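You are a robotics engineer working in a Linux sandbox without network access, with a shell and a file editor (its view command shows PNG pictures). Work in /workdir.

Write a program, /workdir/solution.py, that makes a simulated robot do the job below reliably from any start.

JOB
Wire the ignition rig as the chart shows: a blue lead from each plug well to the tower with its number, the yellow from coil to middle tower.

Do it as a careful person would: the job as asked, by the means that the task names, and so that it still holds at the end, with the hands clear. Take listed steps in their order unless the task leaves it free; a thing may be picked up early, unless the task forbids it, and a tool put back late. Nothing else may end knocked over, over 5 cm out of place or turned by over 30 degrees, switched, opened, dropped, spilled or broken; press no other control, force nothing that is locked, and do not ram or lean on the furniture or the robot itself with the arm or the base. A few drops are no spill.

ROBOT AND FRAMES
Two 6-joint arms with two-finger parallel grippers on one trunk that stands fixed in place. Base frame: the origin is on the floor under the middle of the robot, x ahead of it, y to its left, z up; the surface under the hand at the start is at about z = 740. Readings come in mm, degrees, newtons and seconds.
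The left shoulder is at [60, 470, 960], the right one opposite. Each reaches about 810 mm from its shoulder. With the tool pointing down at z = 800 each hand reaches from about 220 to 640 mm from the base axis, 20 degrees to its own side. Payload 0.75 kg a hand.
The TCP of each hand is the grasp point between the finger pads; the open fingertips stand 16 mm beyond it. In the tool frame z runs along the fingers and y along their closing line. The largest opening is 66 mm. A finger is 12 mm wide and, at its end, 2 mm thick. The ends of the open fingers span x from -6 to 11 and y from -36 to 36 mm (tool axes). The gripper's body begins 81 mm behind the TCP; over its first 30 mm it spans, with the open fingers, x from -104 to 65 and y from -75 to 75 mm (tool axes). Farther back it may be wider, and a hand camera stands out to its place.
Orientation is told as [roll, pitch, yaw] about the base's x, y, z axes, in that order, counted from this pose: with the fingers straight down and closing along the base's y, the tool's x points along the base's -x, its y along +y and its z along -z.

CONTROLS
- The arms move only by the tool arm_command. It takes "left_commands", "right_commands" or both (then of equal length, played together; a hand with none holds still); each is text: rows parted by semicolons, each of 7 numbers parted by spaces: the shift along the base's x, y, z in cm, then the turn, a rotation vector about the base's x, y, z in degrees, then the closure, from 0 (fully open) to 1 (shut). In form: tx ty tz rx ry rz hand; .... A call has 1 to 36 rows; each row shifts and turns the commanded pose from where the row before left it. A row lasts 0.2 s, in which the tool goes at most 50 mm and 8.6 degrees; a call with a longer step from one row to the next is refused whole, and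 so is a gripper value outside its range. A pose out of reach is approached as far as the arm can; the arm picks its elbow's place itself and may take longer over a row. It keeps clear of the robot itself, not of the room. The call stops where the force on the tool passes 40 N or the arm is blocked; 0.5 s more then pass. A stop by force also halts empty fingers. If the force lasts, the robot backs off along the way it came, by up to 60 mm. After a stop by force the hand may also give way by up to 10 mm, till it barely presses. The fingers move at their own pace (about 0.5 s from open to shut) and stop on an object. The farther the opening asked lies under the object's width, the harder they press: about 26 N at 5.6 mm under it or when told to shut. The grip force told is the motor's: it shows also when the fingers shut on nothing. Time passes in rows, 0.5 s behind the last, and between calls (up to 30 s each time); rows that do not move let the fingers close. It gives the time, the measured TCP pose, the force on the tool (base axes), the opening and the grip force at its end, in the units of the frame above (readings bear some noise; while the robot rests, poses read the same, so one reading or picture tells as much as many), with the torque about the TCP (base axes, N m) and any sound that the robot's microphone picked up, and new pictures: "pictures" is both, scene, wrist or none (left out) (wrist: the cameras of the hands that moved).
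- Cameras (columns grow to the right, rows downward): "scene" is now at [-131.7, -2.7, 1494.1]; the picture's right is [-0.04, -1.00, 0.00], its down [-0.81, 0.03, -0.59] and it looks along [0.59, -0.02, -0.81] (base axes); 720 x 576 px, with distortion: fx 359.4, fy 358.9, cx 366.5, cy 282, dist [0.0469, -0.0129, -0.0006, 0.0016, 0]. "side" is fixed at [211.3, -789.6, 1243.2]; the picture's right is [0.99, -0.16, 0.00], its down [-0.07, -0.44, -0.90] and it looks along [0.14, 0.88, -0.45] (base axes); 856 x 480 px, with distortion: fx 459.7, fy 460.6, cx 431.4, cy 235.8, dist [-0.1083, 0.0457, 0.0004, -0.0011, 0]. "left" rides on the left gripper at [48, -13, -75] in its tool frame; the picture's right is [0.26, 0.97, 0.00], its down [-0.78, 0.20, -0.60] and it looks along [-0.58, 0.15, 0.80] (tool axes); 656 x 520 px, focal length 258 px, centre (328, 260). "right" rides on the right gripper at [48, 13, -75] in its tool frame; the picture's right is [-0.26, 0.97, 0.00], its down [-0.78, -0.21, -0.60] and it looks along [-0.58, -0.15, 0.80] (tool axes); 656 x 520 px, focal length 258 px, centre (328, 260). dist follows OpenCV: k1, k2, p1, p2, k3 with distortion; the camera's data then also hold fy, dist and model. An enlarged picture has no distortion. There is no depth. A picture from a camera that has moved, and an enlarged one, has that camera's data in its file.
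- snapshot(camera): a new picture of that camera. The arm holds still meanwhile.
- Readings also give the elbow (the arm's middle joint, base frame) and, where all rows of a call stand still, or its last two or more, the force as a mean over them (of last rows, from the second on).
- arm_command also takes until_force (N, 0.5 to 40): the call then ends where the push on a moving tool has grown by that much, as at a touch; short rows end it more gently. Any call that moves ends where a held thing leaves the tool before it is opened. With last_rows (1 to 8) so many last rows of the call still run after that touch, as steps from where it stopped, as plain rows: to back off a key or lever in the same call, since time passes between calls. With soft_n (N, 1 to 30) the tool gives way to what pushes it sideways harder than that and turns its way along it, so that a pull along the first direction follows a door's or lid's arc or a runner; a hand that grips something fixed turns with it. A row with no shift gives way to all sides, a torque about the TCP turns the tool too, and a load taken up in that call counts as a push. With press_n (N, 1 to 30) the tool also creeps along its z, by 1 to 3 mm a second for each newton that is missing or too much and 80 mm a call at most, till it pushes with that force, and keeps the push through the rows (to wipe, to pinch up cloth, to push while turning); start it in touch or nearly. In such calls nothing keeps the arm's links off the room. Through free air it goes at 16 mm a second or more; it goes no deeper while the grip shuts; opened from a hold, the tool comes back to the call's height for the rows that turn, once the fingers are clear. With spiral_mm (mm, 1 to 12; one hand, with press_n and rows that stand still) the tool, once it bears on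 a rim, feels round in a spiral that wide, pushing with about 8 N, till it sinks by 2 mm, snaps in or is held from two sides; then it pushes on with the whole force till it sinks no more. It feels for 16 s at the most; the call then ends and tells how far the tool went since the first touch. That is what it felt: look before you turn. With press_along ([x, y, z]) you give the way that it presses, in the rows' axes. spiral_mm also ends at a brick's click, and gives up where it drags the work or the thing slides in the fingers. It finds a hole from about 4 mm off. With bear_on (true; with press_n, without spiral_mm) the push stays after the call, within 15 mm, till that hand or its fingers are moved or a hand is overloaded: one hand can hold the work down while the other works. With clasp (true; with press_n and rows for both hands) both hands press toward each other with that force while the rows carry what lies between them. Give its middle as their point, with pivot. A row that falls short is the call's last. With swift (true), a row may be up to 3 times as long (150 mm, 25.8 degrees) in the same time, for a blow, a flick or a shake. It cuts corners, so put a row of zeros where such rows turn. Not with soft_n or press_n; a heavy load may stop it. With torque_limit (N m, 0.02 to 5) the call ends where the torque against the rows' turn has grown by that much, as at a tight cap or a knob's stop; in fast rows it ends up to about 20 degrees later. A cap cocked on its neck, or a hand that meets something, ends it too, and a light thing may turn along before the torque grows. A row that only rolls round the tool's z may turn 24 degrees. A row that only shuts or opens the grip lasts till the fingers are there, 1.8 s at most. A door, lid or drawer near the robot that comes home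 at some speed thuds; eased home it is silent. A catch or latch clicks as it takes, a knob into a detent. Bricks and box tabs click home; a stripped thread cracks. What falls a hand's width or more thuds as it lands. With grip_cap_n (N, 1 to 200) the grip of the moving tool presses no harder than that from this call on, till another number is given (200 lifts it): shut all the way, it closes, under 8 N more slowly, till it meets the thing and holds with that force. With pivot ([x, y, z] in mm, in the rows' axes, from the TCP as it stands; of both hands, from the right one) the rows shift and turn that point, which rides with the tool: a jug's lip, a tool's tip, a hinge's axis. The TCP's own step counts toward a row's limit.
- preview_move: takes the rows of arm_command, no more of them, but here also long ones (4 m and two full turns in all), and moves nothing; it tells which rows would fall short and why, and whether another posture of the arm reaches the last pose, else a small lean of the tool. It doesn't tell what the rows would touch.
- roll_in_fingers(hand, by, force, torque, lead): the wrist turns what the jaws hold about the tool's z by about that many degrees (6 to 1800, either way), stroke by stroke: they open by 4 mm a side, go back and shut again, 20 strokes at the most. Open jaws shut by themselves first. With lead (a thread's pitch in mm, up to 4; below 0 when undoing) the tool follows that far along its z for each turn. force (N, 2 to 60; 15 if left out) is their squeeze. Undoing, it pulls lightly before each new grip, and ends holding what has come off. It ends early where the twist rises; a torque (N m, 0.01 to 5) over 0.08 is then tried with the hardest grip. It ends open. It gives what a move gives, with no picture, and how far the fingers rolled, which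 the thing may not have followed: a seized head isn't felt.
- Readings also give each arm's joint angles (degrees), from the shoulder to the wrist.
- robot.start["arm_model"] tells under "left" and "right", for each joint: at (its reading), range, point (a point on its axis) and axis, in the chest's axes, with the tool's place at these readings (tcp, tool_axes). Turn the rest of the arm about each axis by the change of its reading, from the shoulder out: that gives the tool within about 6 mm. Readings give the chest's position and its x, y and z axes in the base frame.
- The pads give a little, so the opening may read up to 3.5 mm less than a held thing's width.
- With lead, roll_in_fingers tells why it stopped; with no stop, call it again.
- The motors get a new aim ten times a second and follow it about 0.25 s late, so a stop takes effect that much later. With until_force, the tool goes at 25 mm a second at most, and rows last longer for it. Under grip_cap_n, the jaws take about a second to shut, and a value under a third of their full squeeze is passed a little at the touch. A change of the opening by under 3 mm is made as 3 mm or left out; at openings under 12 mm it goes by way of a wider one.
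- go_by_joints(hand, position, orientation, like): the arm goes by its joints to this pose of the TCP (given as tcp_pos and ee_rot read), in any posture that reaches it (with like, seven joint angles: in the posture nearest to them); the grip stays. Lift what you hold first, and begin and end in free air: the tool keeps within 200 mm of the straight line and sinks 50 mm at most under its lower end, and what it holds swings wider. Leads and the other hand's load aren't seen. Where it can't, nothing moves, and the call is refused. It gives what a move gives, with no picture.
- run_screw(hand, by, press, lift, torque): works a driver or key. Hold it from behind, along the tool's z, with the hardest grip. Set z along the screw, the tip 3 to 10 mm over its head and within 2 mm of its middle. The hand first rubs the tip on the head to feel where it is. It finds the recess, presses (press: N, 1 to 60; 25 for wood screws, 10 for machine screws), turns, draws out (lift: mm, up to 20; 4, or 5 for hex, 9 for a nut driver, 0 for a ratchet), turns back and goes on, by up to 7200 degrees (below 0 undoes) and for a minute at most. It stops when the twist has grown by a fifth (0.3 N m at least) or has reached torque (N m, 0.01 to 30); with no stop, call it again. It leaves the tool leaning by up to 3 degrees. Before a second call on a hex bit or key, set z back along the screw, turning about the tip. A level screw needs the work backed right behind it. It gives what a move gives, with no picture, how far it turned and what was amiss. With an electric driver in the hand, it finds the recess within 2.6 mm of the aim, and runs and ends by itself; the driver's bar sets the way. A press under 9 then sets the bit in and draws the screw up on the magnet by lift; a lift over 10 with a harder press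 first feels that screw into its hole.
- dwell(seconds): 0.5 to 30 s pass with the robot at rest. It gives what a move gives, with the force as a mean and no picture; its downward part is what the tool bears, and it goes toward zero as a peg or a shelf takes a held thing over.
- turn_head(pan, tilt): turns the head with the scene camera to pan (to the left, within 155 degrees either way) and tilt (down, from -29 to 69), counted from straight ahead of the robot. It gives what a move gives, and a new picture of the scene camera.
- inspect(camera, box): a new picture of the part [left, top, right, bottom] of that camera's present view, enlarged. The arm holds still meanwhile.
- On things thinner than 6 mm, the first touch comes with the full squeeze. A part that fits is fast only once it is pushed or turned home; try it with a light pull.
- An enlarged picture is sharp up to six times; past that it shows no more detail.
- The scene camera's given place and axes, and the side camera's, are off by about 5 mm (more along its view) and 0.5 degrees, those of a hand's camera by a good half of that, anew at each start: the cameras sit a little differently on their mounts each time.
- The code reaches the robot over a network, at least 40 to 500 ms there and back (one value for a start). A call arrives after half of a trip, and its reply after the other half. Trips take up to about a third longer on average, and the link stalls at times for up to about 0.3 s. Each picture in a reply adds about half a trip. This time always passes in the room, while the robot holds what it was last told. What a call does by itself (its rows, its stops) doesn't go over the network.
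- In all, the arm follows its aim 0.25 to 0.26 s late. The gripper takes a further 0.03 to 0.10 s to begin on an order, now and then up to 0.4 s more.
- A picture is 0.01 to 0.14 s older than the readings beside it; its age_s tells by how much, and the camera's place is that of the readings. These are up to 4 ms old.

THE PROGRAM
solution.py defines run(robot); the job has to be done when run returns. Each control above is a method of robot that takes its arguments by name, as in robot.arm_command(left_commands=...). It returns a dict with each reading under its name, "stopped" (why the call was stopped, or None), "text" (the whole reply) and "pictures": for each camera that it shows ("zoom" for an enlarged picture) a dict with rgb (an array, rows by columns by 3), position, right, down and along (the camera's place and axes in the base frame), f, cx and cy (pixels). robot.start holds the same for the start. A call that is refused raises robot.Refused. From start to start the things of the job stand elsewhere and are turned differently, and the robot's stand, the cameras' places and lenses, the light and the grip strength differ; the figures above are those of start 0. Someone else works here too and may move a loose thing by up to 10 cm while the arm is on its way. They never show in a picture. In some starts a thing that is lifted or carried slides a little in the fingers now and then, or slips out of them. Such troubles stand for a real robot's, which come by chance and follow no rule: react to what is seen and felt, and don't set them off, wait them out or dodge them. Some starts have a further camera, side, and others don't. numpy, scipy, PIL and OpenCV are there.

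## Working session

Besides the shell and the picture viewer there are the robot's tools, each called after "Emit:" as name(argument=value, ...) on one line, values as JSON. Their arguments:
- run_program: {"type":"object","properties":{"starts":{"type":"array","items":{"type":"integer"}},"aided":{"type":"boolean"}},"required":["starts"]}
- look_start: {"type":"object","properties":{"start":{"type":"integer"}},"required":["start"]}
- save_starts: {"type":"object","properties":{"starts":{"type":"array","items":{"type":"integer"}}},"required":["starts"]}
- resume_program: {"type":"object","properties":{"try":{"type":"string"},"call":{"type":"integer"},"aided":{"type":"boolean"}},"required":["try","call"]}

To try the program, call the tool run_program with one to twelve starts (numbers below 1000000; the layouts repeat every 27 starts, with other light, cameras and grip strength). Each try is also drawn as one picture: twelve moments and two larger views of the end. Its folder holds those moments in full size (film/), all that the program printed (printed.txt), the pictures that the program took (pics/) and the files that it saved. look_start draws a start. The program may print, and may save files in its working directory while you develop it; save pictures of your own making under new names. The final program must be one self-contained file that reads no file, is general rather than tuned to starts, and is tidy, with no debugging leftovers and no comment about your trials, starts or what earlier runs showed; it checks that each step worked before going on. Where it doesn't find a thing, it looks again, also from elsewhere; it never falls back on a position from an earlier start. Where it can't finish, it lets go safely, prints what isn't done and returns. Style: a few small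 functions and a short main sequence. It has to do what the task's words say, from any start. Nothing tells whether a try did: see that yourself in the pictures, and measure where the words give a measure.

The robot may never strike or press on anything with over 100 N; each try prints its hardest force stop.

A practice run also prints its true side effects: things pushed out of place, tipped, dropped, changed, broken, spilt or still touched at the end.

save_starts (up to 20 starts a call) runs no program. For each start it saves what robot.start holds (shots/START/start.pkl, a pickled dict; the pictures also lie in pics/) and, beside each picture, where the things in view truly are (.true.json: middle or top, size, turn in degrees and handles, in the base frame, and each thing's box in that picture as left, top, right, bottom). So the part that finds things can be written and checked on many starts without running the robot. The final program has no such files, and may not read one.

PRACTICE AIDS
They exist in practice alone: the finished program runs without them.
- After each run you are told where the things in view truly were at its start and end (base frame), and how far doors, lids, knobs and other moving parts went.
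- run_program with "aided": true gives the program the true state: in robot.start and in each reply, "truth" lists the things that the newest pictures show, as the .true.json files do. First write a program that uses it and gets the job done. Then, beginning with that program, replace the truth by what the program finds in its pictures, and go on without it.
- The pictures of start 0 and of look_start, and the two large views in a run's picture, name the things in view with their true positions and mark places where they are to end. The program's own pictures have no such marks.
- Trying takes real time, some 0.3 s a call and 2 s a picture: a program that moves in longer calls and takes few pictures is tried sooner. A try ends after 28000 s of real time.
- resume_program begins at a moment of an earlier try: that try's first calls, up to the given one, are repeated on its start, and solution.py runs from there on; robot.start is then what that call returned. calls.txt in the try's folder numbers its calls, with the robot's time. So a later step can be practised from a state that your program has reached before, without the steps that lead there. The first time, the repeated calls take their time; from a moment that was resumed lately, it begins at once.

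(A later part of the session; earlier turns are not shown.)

View /workdir/my/a.png

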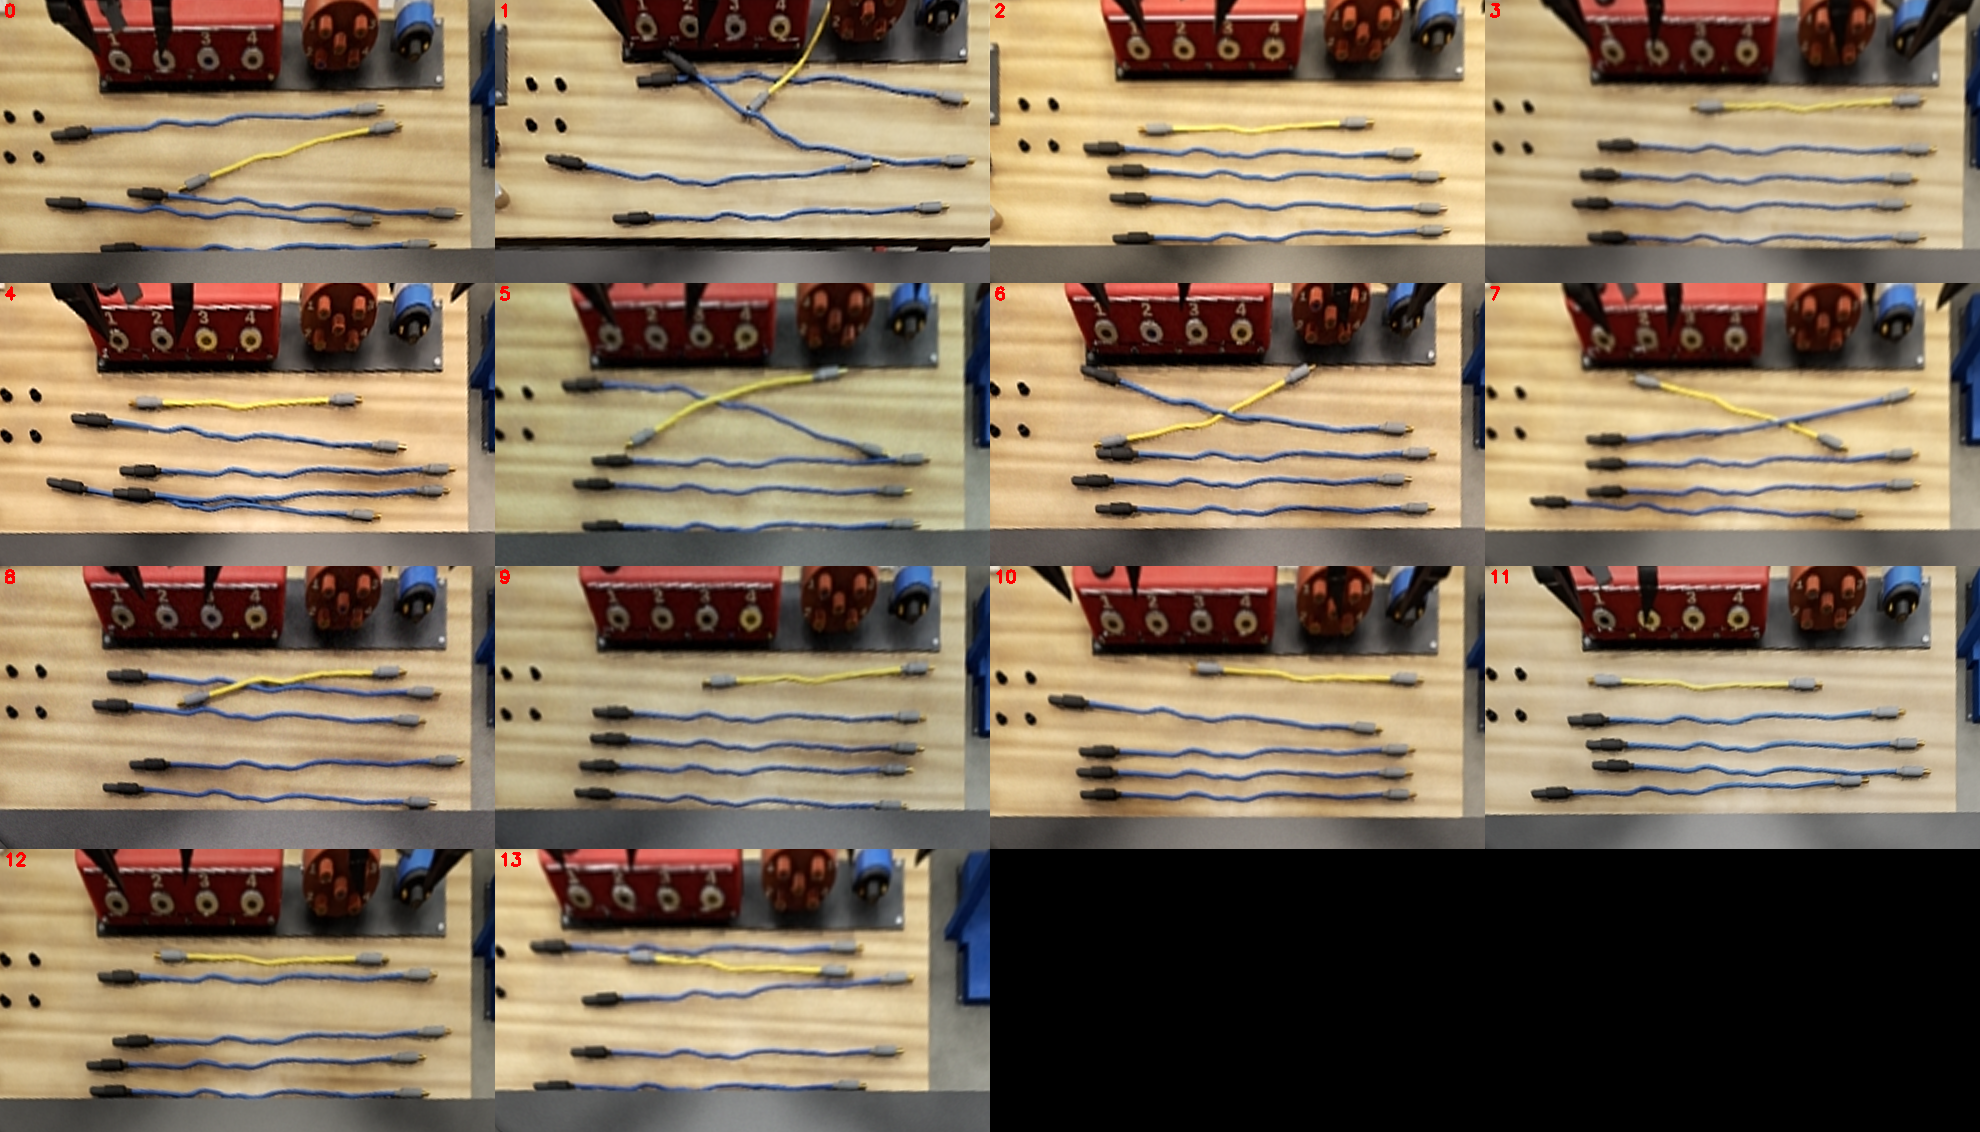

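```bash
cd /workdir && wc -l src/*.py my/dbg.py && cat src/10_head.py src/20_view.py
```

```text
  126 src/10_head.py
  114 src/20_view.py
  252 src/30_arm.py
   46 src/40_boot.py
  112 src/50_survey.py
  221 src/60_handle.py
   91 src/70_job.py
   46 my/dbg.py
 1008 total
"""Wires the ignition rig: four blue leads from the plug wells to their towers, the yellow one from the coil.

All places are in the rig's frame (mm): the origin is on the bench under the mouth of the middle tower,
x points into the rig, y to the left and z up. The cameras and the arms are calibrated against the rig.
"""
import copy
import itertools

import cv2
import numpy as np
from scipy.optimize import least_squares, linear_sum_assignment
from scipy.spatial.transform import Rotation

X, Y, Z = np.eye(3)
RANDOM = np.random.default_rng(0)

# The mouths of the sockets, numbered as on the chart.
SOCKETS = {name: np.array([0.0, y, z]) for name, (y, z) in {
    "well 1": (345, 64), "well 2": (275, 64), "well 3": (205, 64), "well 4": (135, 64),
    "tower 1": (26, 106), "tower 2": (26, 54), "tower 3": (-26, 106), "tower 4": (-26, 54),
    "tower middle": (0, 80), "coil": (-120, 64)}.items()}

# Round parts as (place along the axis, radius), from a socket's mouth or a boot's shoulder.
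SHAPES = {name: np.array(profile, float) for name, profile in {
    "well": [(0, 7.5), (0, 17), (5, 17)],
    "tower": [(0, 4.75), (0, 5.4), (0, 8.2), (1.2, 9.3), (18.5, 9.3)],
    "coil": [(0, 4.75), (0, 5.4), (0, 7.6), (1.5, 9.2), (22, 9.3)],
    "cap": [(18.5, 57.3), (60, 57.5)],
    "can": [(22, 25.2), (32, 25.2), (33, 27.5), (115.5, 27.5)],
    "black": [(-44, 4.3), (-36, 5), (-32, 9.5), (-1, 9.5), (0, 6.75), (23, 6.75), (26, 4.75)],
    "gray": [(-44, 4.3), (-36, 5), (-32, 8.5), (-1, 8.5), (0, 4), (12, 4), (15, 2)]}.items()}

# The trim strips of the rig's head and two edges of its plate; edges of an open finger in the tool's frame.
RIG_EDGES = [((4.2, 103, 111), (4.2, 377, 111)), ((4.2, 103, 39.7), (4.2, 377, 39.7)),
             ((0.5, -190, 3), (0.5, 400, 3)), ((0, -190, 7), (120, -190, 7))]
FINGER_EDGES = np.array([((12.2, 52, -10), (8.9, 33.8, 16)), ((7.8, 33, 16), (-1, 33, 16)), ((-1, 33, 16), (-9.8, 33, -35))])


# ---------------------------------------------------------------- geometry

def unit(v):
    return v / (np.linalg.norm(v, axis=-1, keepdims=True) + 1e-12)


def turn(degrees):
    """The rotation matrix of a rotation vector."""
    return Rotation.from_rotvec(degrees, degrees=True).as_matrix()


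def turn_of(matrix):
    return Rotation.from_matrix(matrix).as_rotvec(degrees=True)


def heading(yaw, pitch=0.0):
    yaw, pitch = np.broadcast_arrays(np.radians(yaw), np.radians(pitch))
    return np.stack([np.cos(yaw) * np.cos(pitch), np.sin(yaw) * np.cos(pitch), np.sin(pitch)], -1)


def yaw_of(v):
    return np.degrees(np.arctan2(v[..., 1], v[..., 0]))


def grid(*ranges):
    return np.array(list(itertools.product(*ranges)), float)


def inside(points, solid):
    """Which points lie in a round solid (profile, origin, axis)."""
    profile, origin, axis = solid
    along = (points - origin) @ axis
    radius = np.linalg.norm(points - origin - along[..., None] * axis, axis=-1)
    return radius < np.interp(along, *profile.T, left=0, right=0) - 0.15


def outline(solids, eye, spacing=2.0, before=()):
    """Points and tangents of the rims and flanks of round solids, as far as the eye sees them."""
    points, tangents = [], []
    for profile, origin, axis in solids:
        side = unit(np.cross(axis, eye - origin))
        front = np.cross(side, axis)
        for along, radius in profile:
            angle = np.linspace(0, 2 * np.pi, int(min(6.3 * radius, 130) / spacing), endpoint=False)[:, None]
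            points.append(origin + along * axis + radius * (np.cos(angle) * front + np.sin(angle) * side))
            tangents.append(np.cos(angle) * side - np.sin(angle) * front)
        for (s0, r0), (s1, r1) in zip(profile, profile[1:]):
            slope = (r1 - r0) / max(s1 - s0, 1e-6)
            cos = (r0 + slope * ((eye - origin) @ axis - s0)) / ((eye - origin) @ front)
            for sign in (-1, 1) if abs(cos) < 1 else ():
                out = cos * front + sign * np.sqrt(1 - cos ** 2) * side
                along = np.arange(s0 + spacing / 2, s1, spacing)[:, None]
                points.append(origin + along * axis + (r0 + slope * (along - s0)) * out)
                tangents.append(np.tile(axis + slope * out, (len(along), 1)))
    points, tangents = np.vstack(points), np.vstack(tangents)
    rays = points[:, None] + unit(eye - points)[:, None] * np.geomspace(1, 80, 30)[:, None]
    seen = ~np.any([inside(rays, solid).any(1) for solid in (*solids, *before)], 0)
    return points[seen], tangents[seen]


def socket_solid(name):
    return SHAPES[name.split()[0]], SOCKETS[name], X


def straight_edges(lines, spacing):
    runs = [np.linspace(a, b, int(np.linalg.norm(b - a) / spacing) + 2)[1:-1] for a, b in np.array(lines, float)]
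    return np.vstack(runs), np.vstack([0 * run + unit(run[1] - run[0]) for run in runs])


def rig_outline(eye):
    solids = [socket_solid(name) for name in SOCKETS]
    solids += [(SHAPES["cap"], SOCKETS["tower middle"], X), (SHAPES["can"], SOCKETS["coil"], X)]
    return [np.vstack(part) for part in zip(outline(solids, eye, 4.0), straight_edges(RIG_EDGES, 12))]


def search(score, start, spread, blurs, count=400):
    """Climbs score(candidates, blur) with a shrinking cloud of candidates, from coarse to fine."""
    start, spread = np.array(start, float), np.array(spread, float)
    cloud = RANDOM.normal(size=(6 * count, len(start)))
    for blur in blurs:
        values = score(start + cloud * spread, blur) - 0.002 * (cloud ** 2).sum(1)
        elite = cloud[np.argsort(-values)[:count // 8]]
        a, b, c = elite[RANDOM.integers(len(elite), size=(3, count))]
        cloud = np.vstack([elite, a + (b - c) * RANDOM.uniform(0.1, 0.8, (count, 1))])
    best = start + elite[0] * spread
    return best, score(best[None], blurs[-1])[0]


# ---------------------------------------------------------------- pictures

class View:
    """A picture, with its camera's place (eye) and axes (columns: right, down, along)."""

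    def __init__(self, picture, eye=None, axes=None):
        self.rgb = np.asarray(picture["rgb"], np.float32)
        self.f, self.centre = picture["f"], np.array([picture["cx"], picture["cy"]]) - 0.5
        told = np.array([picture["right"], picture["down"], picture["along"]]).T
        self.eye = np.array(picture["position"], float) if eye is None else eye
        self.axes = Rotation.from_matrix(told).as_matrix() if axes is None else axes
        self.fields = {}

    def within(self, pose):
        """The same view in the frame of a pose."""
        view = copy.copy(self)
        view.eye, view.axes = (self.eye - pose[0]) @ pose[1], pose[1].T @ self.axes
        return view

    def pixels(self, points):
        local = (points - self.eye) @ self.axes
        return local[..., :2] / np.maximum(local[..., 2:], 1) * self.f + self.centre

    def sample(self, image, points):
        where = self.pixels(points).astype(np.float32)
        return cv2.remap(image, where, None, cv2.INTER_LINEAR)

    def box(self, points, most=6.0):
        """The part of the picture that shows the points, to be enlarged by at most so many times."""
        size = np.array(self.rgb.shape[1::-1])
        where = self.pixels(np.array(points, float).reshape(-1, 3))
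        half = size / 2 * np.clip((np.ptp(where, axis=0) / size).max(), 1 / most, 1)
        middle = np.clip((where.min(0) + where.max(0)) / 2, half, size - half)
        return [int(round(v)) for v in (*(middle - half), *(middle + half))]

    def edges(self, blur):
        """The strength (0 to 1) and doubled direction of the edges, smeared by about blur pixels."""
        level = int(round(2 * np.log2(blur)))
        if not self.fields:
            smooth = cv2.GaussianBlur(self.rgb, (0, 0), 0.8)
            gx, gy = cv2.Scharr(smooth, -1, 1, 0) / 32, cv2.Scharr(smooth, -1, 0, 1) / 32
            size = np.sqrt((gx ** 2 + gy ** 2).sum(2)) + 1e-3
            floor = 1.5 + 0.02 * cv2.GaussianBlur(smooth.mean(2), (0, 0), 4) + cv2.GaussianBlur(size, (0, 0), 3)
            field = np.dstack([(gy ** 2 - gx ** 2).sum(2), -2 * (gx * gy).sum(2)])
            self.fields["sharp"] = field / (size * (size + floor))[..., None]
        if level not in self.fields:
            sigma = 2 ** (level / 2)
            self.fields[level] = cv2.GaussianBlur(self.fields["sharp"], (0, 0), sigma) * np.float32(max(1, sigma) ** 0.5)
        return self.fields[level]

    def match(self, points, tangents, blur):
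        """How well each point of each candidate outline lies on an edge of its direction."""
        way = unit(self.pixels(points + tangents) - self.pixels(points))
        field = self.sample(self.edges(blur), points)
        return field[..., 0] * (way[..., 0] ** 2 - way[..., 1] ** 2) + field[..., 1] * 2 * way[..., 0] * way[..., 1]


def register(view, shift, angle, coarse):
    """Corrects the view's pose so that the rig's outline lies on the picture; gives the quality of the fit."""
    points, tangents = rig_outline(view.eye)

    def score(poses, blur):
        turns = turn(poses[:, 3:])
        return view.match((points - view.eye - poses[:, None, :3]) @ turns + view.eye, tangents @ turns, blur).mean(1)

    best, quality = search(score, np.zeros(6), [*shift, *angle], np.geomspace(coarse, 0.7, 26), 200)
    view.eye, view.axes = view.eye + best[:3], turn(best[3:]) @ view.axes
    return quality


class Head:
    """The scene camera. It finds the rig; origin and turned give the rig's frame in the robot's."""

    def __init__(self, robot):
        self.robot = robot
        self.view = View(robot.snapshot(camera="scene")["pictures"]["scene"])
        self.origin, self.turned = self.rough_place()
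        self.view.eye, self.view.axes = (self.view.eye - self.origin) @ self.turned, self.turned.T @ self.view.axes
        close = self.look([(0, -200, 0), (0, 410, 0), (60, 410, 130)])
        points, tangents = rig_outline(close.eye)

        def score(places, blur):
            turns = turn(-places[:, 3:] * Z)
            return close.match(points @ turns + places[:, None, :3], tangents @ turns, blur).mean(1)

        place, _ = search(score, np.zeros(4), [10, 10, 1, 2], np.geomspace(6, 1, 16), 200)
        self.origin, self.turned = self.origin + self.turned @ place[:3], self.turned @ turn(place[3] * Z)
        close.eye, close.axes = (close.eye - place[:3]) @ turn(place[3] * Z), turn(-place[3] * Z) @ close.axes
        self.quality = register(close, [7] * 3, [0.5] * 3, 2)
        self.view.eye, self.view.axes = close.eye, close.axes

    def rough_place(self):
        """Finds the rig by its red head and cap and its blue coil."""
        r, g, b = cv2.split(self.view.rgb + 8)
        red, blue = np.float32(r > 1.8 * np.maximum(g, b)), np.float32(b > 1.5 * r)
        head, cap = range(110, 375, 20), range(-30, 31, 10)
        marks = [(red, 1, [(8, y, z) for y in head for z in (25, 85, 115)]),
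                 (red, 1, [(x, y, z) for y in cap for x, z in ((18, 35), (18, 80), (50, 126))]),
                 (red, -1, [(x, y, z) for y in head for x, z in ((-5, 0), (90, 125))]),
                 (red, -1, [(x, y, z) for y in cap for x, z in ((-5, 0), (80, 130))]),
                 (red, -1, [(30, y, z) for y in (-75, 76, 405) for z in (50, 70, 90)]),
                 (blue, 0.5, [(x, -120, 85) for x in (40, 50, 95, 105)])]
        places = grid(range(350, 700, 8), range(-330, 100, 8), [740], range(-12, 13, 3))
        turns = turn(-places[:, 3:] * Z)
        place = places[np.argmax(sum(
            weight * self.view.sample(cv2.GaussianBlur(mask, (0, 0), 2), points @ turns + places[:, None, :3]).mean(1)
            for mask, weight, points in marks))]
        return place[:3], turn(place[3] * Z)

    def look(self, points):
        picture = self.robot.inspect(camera="scene", box=self.view.box(points))["pictures"]["zoom"]
        return View(picture, self.view.eye, self.view.axes)
```

```bash
cd /workdir && cat src/30_arm.py src/40_boot.py
```

```text
# ---------------------------------------------------------------- arms

JOINTS = [0, 1, 3, 4, 5, 6]
DOWN = np.diag([-1.0, 1.0, -1.0])
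OPEN = 66.0
STIFFNESS = np.array([2.6, 4.5, 4.3, 1.02, 2.6, 0.2])  # N m a degree
WIGGLE = np.array([0 * X] + [4 * turn(angle * X) @ Y for angle in range(0, 360, 60)] + [0 * X])  # N
TILT = 20.0  # the fingers take a boot tilted this far toward its tip


def attitude(yaw, tilt, lean=0.0):
    """Tool axes: the fingers point down, tilted toward the heading yaw; the hand leans to the heading's right."""
    return turn(yaw * Z) @ turn(lean * X) @ turn(-tilt * Y) @ DOWN


class Arm:
    """One arm with its camera. A pose is (TCP, tool axes); pose is the true one, as far as it is calibrated."""

    def __init__(self, robot, side):
        self.robot, self.side, self.sign = robot, side, 1 if side == "left" else -1
        model, chest = robot.start["arm_model"][side], np.array(robot.start["chest axes"])
        self.model_joints = np.array(model["at"])[JOINTS]
        self.pivots = np.array(model["point"])[JOINTS] @ chest + robot.start["chest position"]
        self.hinges = unit(np.array(model["axis"])[JOINTS] @ chest)
        self.tool = model["tcp"] @ chest + robot.start["chest position"], turn(turn_of((model["tool_axes"] @ chest).T))
        self.origin, self.turned, self.offsets = np.zeros(3), np.eye(3), np.zeros(6)
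        self.play, self.slack = np.array([0.12, 1.0, 0.36, 0.08, 0.12, 0.08]), np.zeros(6)
        self.read(robot.start)
        self.aim, self.opening, self.held = self.joints, OPEN, None
        self.camera = View(robot.start["pictures"][side]).within(self.pose)

    def read(self, reply):
        told = Rotation.from_euler("xyz", reply[self.side + "_ee_rot"], degrees=True).as_matrix() @ DOWN
        seed = np.array(reply[self.side + "_joint angles"])[JOINTS]
        self.joints = (seed + self.inverse(np.array(reply[self.side + "_tcp_pos"]), told, seed)) / 2
        self.force = reply[self.side + "_force"] @ self.turned
        self.gap, self.heard = reply[self.side + "_finger_gap"], str(reply.get("heard"))

    def halted(self, reply):
        return reply["stopped"] or any(key.startswith(self.side + " hand out of reach") for key in reply)

    def follow(self, aim, reply):
        """Notes a move (with no aim: a stop), and where it has left each joint within the play that friction gives it."""
        before = self.joints
        self.read(reply)
        if aim is None:
            self.aim, self.slack = self.joints, np.zeros(6)
            return
        moved = self.joints - before
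        slack = np.clip(self.slack + aim - self.aim - moved, -self.play, self.play)
        driven = (np.abs(moved) > max(0.15, np.abs(moved).max() / 20)) & ((self.play < 0.5) | (slack * moved > 0))
        self.aim, self.slack = aim, np.where(driven, np.sign(moved) * self.play, slack)

    def aim_for(self, joints):
        step = joints - self.joints
        return self.aim + (step + np.sign(step) * self.play - self.slack) * (np.abs(step) > 0.04)

    def forward(self, joints):
        """The TCP, the tool's axes and the Jacobian (mm and degrees a degree) in the robot's frame."""
        axes, shift, pivots, hinges = np.eye(3), np.zeros(3), [], []
        for pivot, hinge, step in zip(self.pivots, self.hinges, turn(self.hinges * (joints - self.model_joints)[:, None])):
            pivots.append(axes @ pivot + shift)
            hinges.append(axes @ hinge)
            axes, shift = axes @ step, shift + axes @ (pivot - step @ pivot)
        tcp = axes @ self.tool[0] + shift
        return tcp, axes @ self.tool[1], np.hstack([np.radians(np.cross(hinges, tcp - np.array(pivots))), hinges]).T

    def inverse(self, tcp, axes, joints):
        for _ in range(40):
            now, now_axes, jacobian = self.forward(joints)
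            miss = np.r_[tcp - now, turn_of(axes @ now_axes.T)]
            step = np.linalg.solve(jacobian.T @ jacobian + 1e-3 * np.eye(6), jacobian.T @ miss)
            joints = joints + step / max(1, np.abs(step[:5]).max() / 15)
            if np.abs(step).max() < 1e-3:
                break
        return joints

    def pose_at(self, joints):
        tcp, axes, _ = self.forward(joints + self.offsets)
        return (tcp - self.origin) @ self.turned, self.turned.T @ axes

    @property
    def pose(self):
        return self.pose_at(self.joints)

    def joints_for(self, pose):
        joints = self.inverse(self.turned @ pose[0] + self.origin, self.turned @ pose[1], self.model_joints)
        return (joints - self.offsets + 180) % 360 - 180

    def reaches(self, pose):
        joints = self.joints_for(pose)
        arrives = np.linalg.norm(self.pose_at(joints)[0] - pose[0]) < 1
        return arrives and joints[1] < 66 and joints[2] > 38 and 12 < joints[4] < 122 and abs(joints[5]) < 171

    def count(self, start, end, step):
        """How many rows of at most that step (mm) the way between two sets of joints takes."""
        rough = [self.forward(joints) for joints in np.linspace(start, end, 9)]
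        swing = 8 * max(np.linalg.norm(turn_of(b[1] @ a[1].T)) for a, b in itertools.pairwise(rough))
        return int(max(np.linalg.norm(rough[-1][0] - rough[0][0]) / step, swing / min(8, step / 3))) + 1

    def rows(self, start, end, count):
        shift = (self.forward(end)[0] - self.forward(start)[0]) / count / 10
        axes = [self.forward(joints)[1] for joints in np.linspace(start, end, count + 1)]
        return [" ".join(f"{v:.4f}" for v in (*shift, *turn_of(b @ a.T), 1 - self.opening / OPEN))
                for a, b in itertools.pairwise(axes)]

    def place(self, picture):
        tcp, axes = self.pose
        return View(picture, tcp + axes @ self.camera.eye, axes @ self.camera.axes)

    def look(self, points=None, most=4.0):
        """A picture of the hand's camera: the whole, or the part around the points."""
        if points is None:
            return self.place(self.robot.snapshot(camera=self.side)["pictures"][self.side])
        tcp, axes = self.pose
        box = self.camera.box((points - tcp) @ axes, most)
        return self.place(self.robot.inspect(camera=self.side, box=box)["pictures"]["zoom"])

    def shows(self, points):
        """Which points (in the tool's frame) the camera sees past or between the fingers."""
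        eye, hidden = self.camera.eye, np.zeros(len(points), bool)
        for x, end in ((11, 12), (9, 16), (-1, 16), (-9, -30)):
            crossing = eye + (points - eye) * ((x - eye[0]) / (points[:, :1] - eye[0]))
            hidden |= (points[:, 0] < x) & (crossing[:, 2] < end) & (np.abs(crossing[:, 1]) > self.gap / 2 - 0.3)
        return ~hidden

    def allows(self, pose):
        """Whether the robot would let the hand come as near to its own platform as the pose is."""
        rows = self.rows(self.aim, self.aim_for(self.joints_for(pose)), 4)
        return not any("fall short" in key for key in self.robot.preview_move(**{self.side + "_commands": ";".join(rows)}))

    def jacobian(self, point):
        jacobian = np.kron(np.eye(2), self.turned.T) @ self.forward(self.joints + self.offsets)[2]
        jacobian[:3] += np.radians(np.cross(jacobian[3:].T, self.pose[1] @ point)).T
        return jacobian

    def grip(self, opening):
        self.opening = opening
        return drive({self: self.aim})

    def holds(self):
        if self.held and not (self.opening == 0 and 3 < self.gap < 2 * self.held.radius + 1):
            self.held = None
        return self.held is not None

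    def holding(self, place, yaw, lean=0.0):
        """The pose that puts the held boot at the place with that heading; level, unless it has tipped in the fingers."""
        axes = attitude(yaw, TILT, lean)
        if not self.held.tipped():
            axes = turn(np.degrees(np.cross(axes @ self.held.axis, heading(yaw)))) @ axes
        return place - axes @ self.held.place, axes

    def glide(self, pose, way, point):
        """Brings a point of the tool to where the pose puts it, in steps along one way, which keeps the joints'
        friction steady. False if something stops it short."""
        behind, lags = 0.0, [self.aim - self.joints]
        for _ in range(10):
            tcp, axes = self.pose
            miss = pose[0] + pose[1] @ point - tcp - axes @ point
            left = miss @ way
            if left < 0.8 or behind > 2.5:
                break
            ahead = left if left < 4.4 else min(left / 2, 20)
            shift = ahead * way + np.clip(0.8 * (miss - left * way), -0.7 * ahead, 0.7 * ahead)
            step = np.linalg.solve(self.jacobian(point), np.r_[shift, turn_of(pose[1] @ axes.T) * (left > 12)])
            if not drive({self: self.aim_for(self.joints + step / max(1, np.abs(step).max() / 20))}):
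                return False
            behind += (ahead - (self.pose[0] - tcp + (self.pose[1] - axes) @ point) @ way) * (left < 9)
            lags.append(self.aim - self.joints)
        self.lag = np.median(lags[:3], 0) if behind > 2.5 else np.mean(lags[-3:], 0)
        if behind > 2.5:
            drive({self: self.joints + self.lag})
        return behind <= 2.5

    def press(self, pose, lag, force):
        """Aims beyond the pose by as much as the joints give under that force along x, and wiggles the held boot."""
        give = np.degrees(self.jacobian(self.held.place)[:3]) / 1000 / STIFFNESS
        return drive({self: self.joints_for(pose) + lag + (force * X + WIGGLE) @ give}, 20)


def drive(aims, step=30.0):
    """Moves the arms together to their aimed joints, or through several such. False after a stop."""
    legs = {arm: list(itertools.pairwise(np.vstack([arm.aim, aim]))) for arm, aim in aims.items()}
    counts = np.max([[arm.count(*leg, step) for leg in legs[arm]] for arm in aims], 0)
    rows = {arm: [row for leg, count in zip(legs[arm], counts) for row in arm.rows(*leg, count)] for arm in aims}
    for first in range(0, counts.sum(), 36):
        commands = {arm.side + "_commands": ";".join(rows[arm][first:first + 36]) for arm in aims}
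        reply = next(iter(aims)).robot.arm_command(**commands)
        if any(arm.halted(reply) for arm in aims):
            break
    whole = not any(arm.halted(reply) for arm in aims)
    for arm in aims:
        arm.follow(legs[arm][-1][1] if whole else None, reply)
    trace(aims, reply)  # DEBUG
    return whole


def move(poses, step=30.0):
    return drive({arm: arm.aim_for(arm.joints_for(pose)) for arm, pose in poses.items()}, step)


def park(*arms):
    """Takes the hands up and aside, out of the scene camera's view of the leads."""
    move({arm: ((np.array([330, 420 * arm.sign, 1000]) - arm.origin) @ arm.turned, DOWN) for arm in arms}, 45)


def calibrate(arm, head):
    """Finds the camera's place on the hand from the fingertips, and the joints' offsets from views of the rig."""
    arm.origin, arm.turned = head.origin, head.turned
    middle = 250 if arm.sign > 0 else -20
    move({arm: (np.array([-170, middle, 230]), attitude(0, -5))}, 45)
    lags = []
    for swing in (-3, 3):
        drive({arm: arm.aim + swing * np.eye(6)[1] * 1.2})
        lags.append(arm.aim[1] - arm.joints[1])
    arm.play[1] = arm.slack[1] = 0.48 * (lags[1] - lags[0])
    points, tangents = straight_edges(np.vstack([FINGER_EDGES, FINGER_EDGES * [1, -1, 1]]), 1.5)
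    tcp, axes = arm.pose
    view = arm.look(tcp + (points * [1, 1.2, 1]) @ axes.T)
    shift, quality = search(lambda shifts, blur: view.match(tcp + (points - shifts[:, None]) @ axes.T, tangents @ axes.T, blur).mean(1),
                      np.zeros(3), [2.5] * 3, np.geomspace(6, 1, 14), 200)
    arm.camera.eye = arm.camera.eye + shift
    log('mount', shift, quality, 'play', arm.play[1])  # DEBUG
    sights = []
    for x, y, z, yaw, tilt in [(-110, 0, 170, 0, 20), (-130, -50, 110, 25, 25), (-130, 40, 120, -30, 25), (-70, -50, 75, 0, 20), (-70, 60, 75, 0, 20)]:
        move({arm: (np.array([x, middle + arm.sign * y, z]), attitude(arm.sign * yaw, tilt))})
        view = arm.look()
        e, A = view.eye, view.axes  # DEBUG
        register(view, [5] * 3, [1.5 if sights else 3] * 3, 6)
        quality = register(view, [3] * 3, [1] * 3, 1.5)
        points, tangents = rig_outline(view.eye)
        points = points[view.match(points[None], tangents, 1)[0] > 0.25]
        log('view %.2f' % quality, len(points), view.eye - e, turn_of(view.axes @ A.T)); dump('cal', view, q=arm.joints)  # DEBUG
        sights.append((arm.joints, points, unit((points - view.eye) @ view.axes)))
        fit_offsets(arm, head, sights)


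def fit_offsets(arm, head, sights):
    def misses(values):
        arm.offsets, arm.origin, arm.turned = values[:6], head.origin + values[6:9], turn(values[9:12]) @ head.turned
        out = [values / ([0.5, 1, 1, 2.5, 2.5, 2.5, 6, 6, 6, 0.1, 0.1, 0.5] + [0.3] * 3 + [0.7] * len(sights))]
        for (joints, points, rays), play in zip(sights, values[15:]):
            tcp, axes = arm.pose_at(joints + play * np.eye(6)[5])
            seen = unit(((points - tcp) @ axes - arm.camera.eye) @ arm.camera.axes @ turn(values[12:15]))
            out.append((seen - rays).ravel() * 1200 / np.sqrt(len(points) + 50))
        return np.concatenate(out)

    best = least_squares(misses, np.zeros(15 + len(sights)))
    misses(best.x)
    log('offsets', best.x, 'cost %.1f' % best.cost)  # DEBUG


# ---------------------------------------------------------------- boots

GRIP = 20.0  # the fingers take a boot this far behind its shoulder


class Boot:
    """A boot of a lead: place is the point of its axis where it is gripped, axis points to its tip."""

    def __init__(self, kind, place, axis, quality=0.0):
        self.colour = None
        self.kind, self.place, self.axis, self.quality = kind, np.array(place, float), unit(axis), quality
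        self.radius, self.reach = SHAPES[kind][:, 1].max(), GRIP + SHAPES[kind][-1, 0]
        self.tip, self.rear = self.place + self.reach * self.axis, self.place + (GRIP + SHAPES[kind][0, 0]) * self.axis
        self.solid = SHAPES[kind], self.place + GRIP * self.axis, self.axis

    def moved(self, shift, axes):
        return Boot(self.kind, shift + axes @ self.place, axes @ self.axis, self.quality)

    def tipped(self):
        """Of a held boot: whether it has swung too far between the fingers."""
        return abs(np.degrees(np.arcsin(self.axis[2])) - TILT) > 10

    def surroundings(self, margin):
        return np.array([self.tip, self.rear])[:, None] + margin * np.vstack([np.eye(3), -np.eye(3)])

    def overlaps(self, other):
        gaps = np.linspace(self.rear, self.tip, 10)[:, None] - np.linspace(other.rear, other.tip, 20)[3:-3]
        return (np.linalg.norm(gaps, axis=-1).min(1) < 13).sum() > 3

    def fitted(self, view, spread, coarse, shown=None, squash=1.0):
        """The boot as the view shows it, sought within the spread (along, across, up, pitch, yaw)."""
        across = unit(np.cross(Z, self.axis))
        frame = np.array([self.axis, across, np.cross(self.axis, across)])
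        points, tangents = outline([self.solid], view.eye, 1.5)
        points = points - (1 - squash) * np.outer((points - self.place) @ across, across)
        if shown:
            points, tangents = points[shown(points)], tangents[shown(points)]

        def score(changes, blur):
            turns, places = turn(-changes[:, 3:] @ frame[1:]), self.place + changes[:, None, :3] @ frame
            return view.match((points - self.place) @ turns + places, tangents @ turns, blur).mean(1)

        best, quality = search(score, np.zeros(5), spread, np.geomspace(coarse, 1, 18), 200)
        return Boot(self.kind, self.place + best[:3] @ frame, turn(best[3:] @ frame[1:]) @ self.axis, quality)
```

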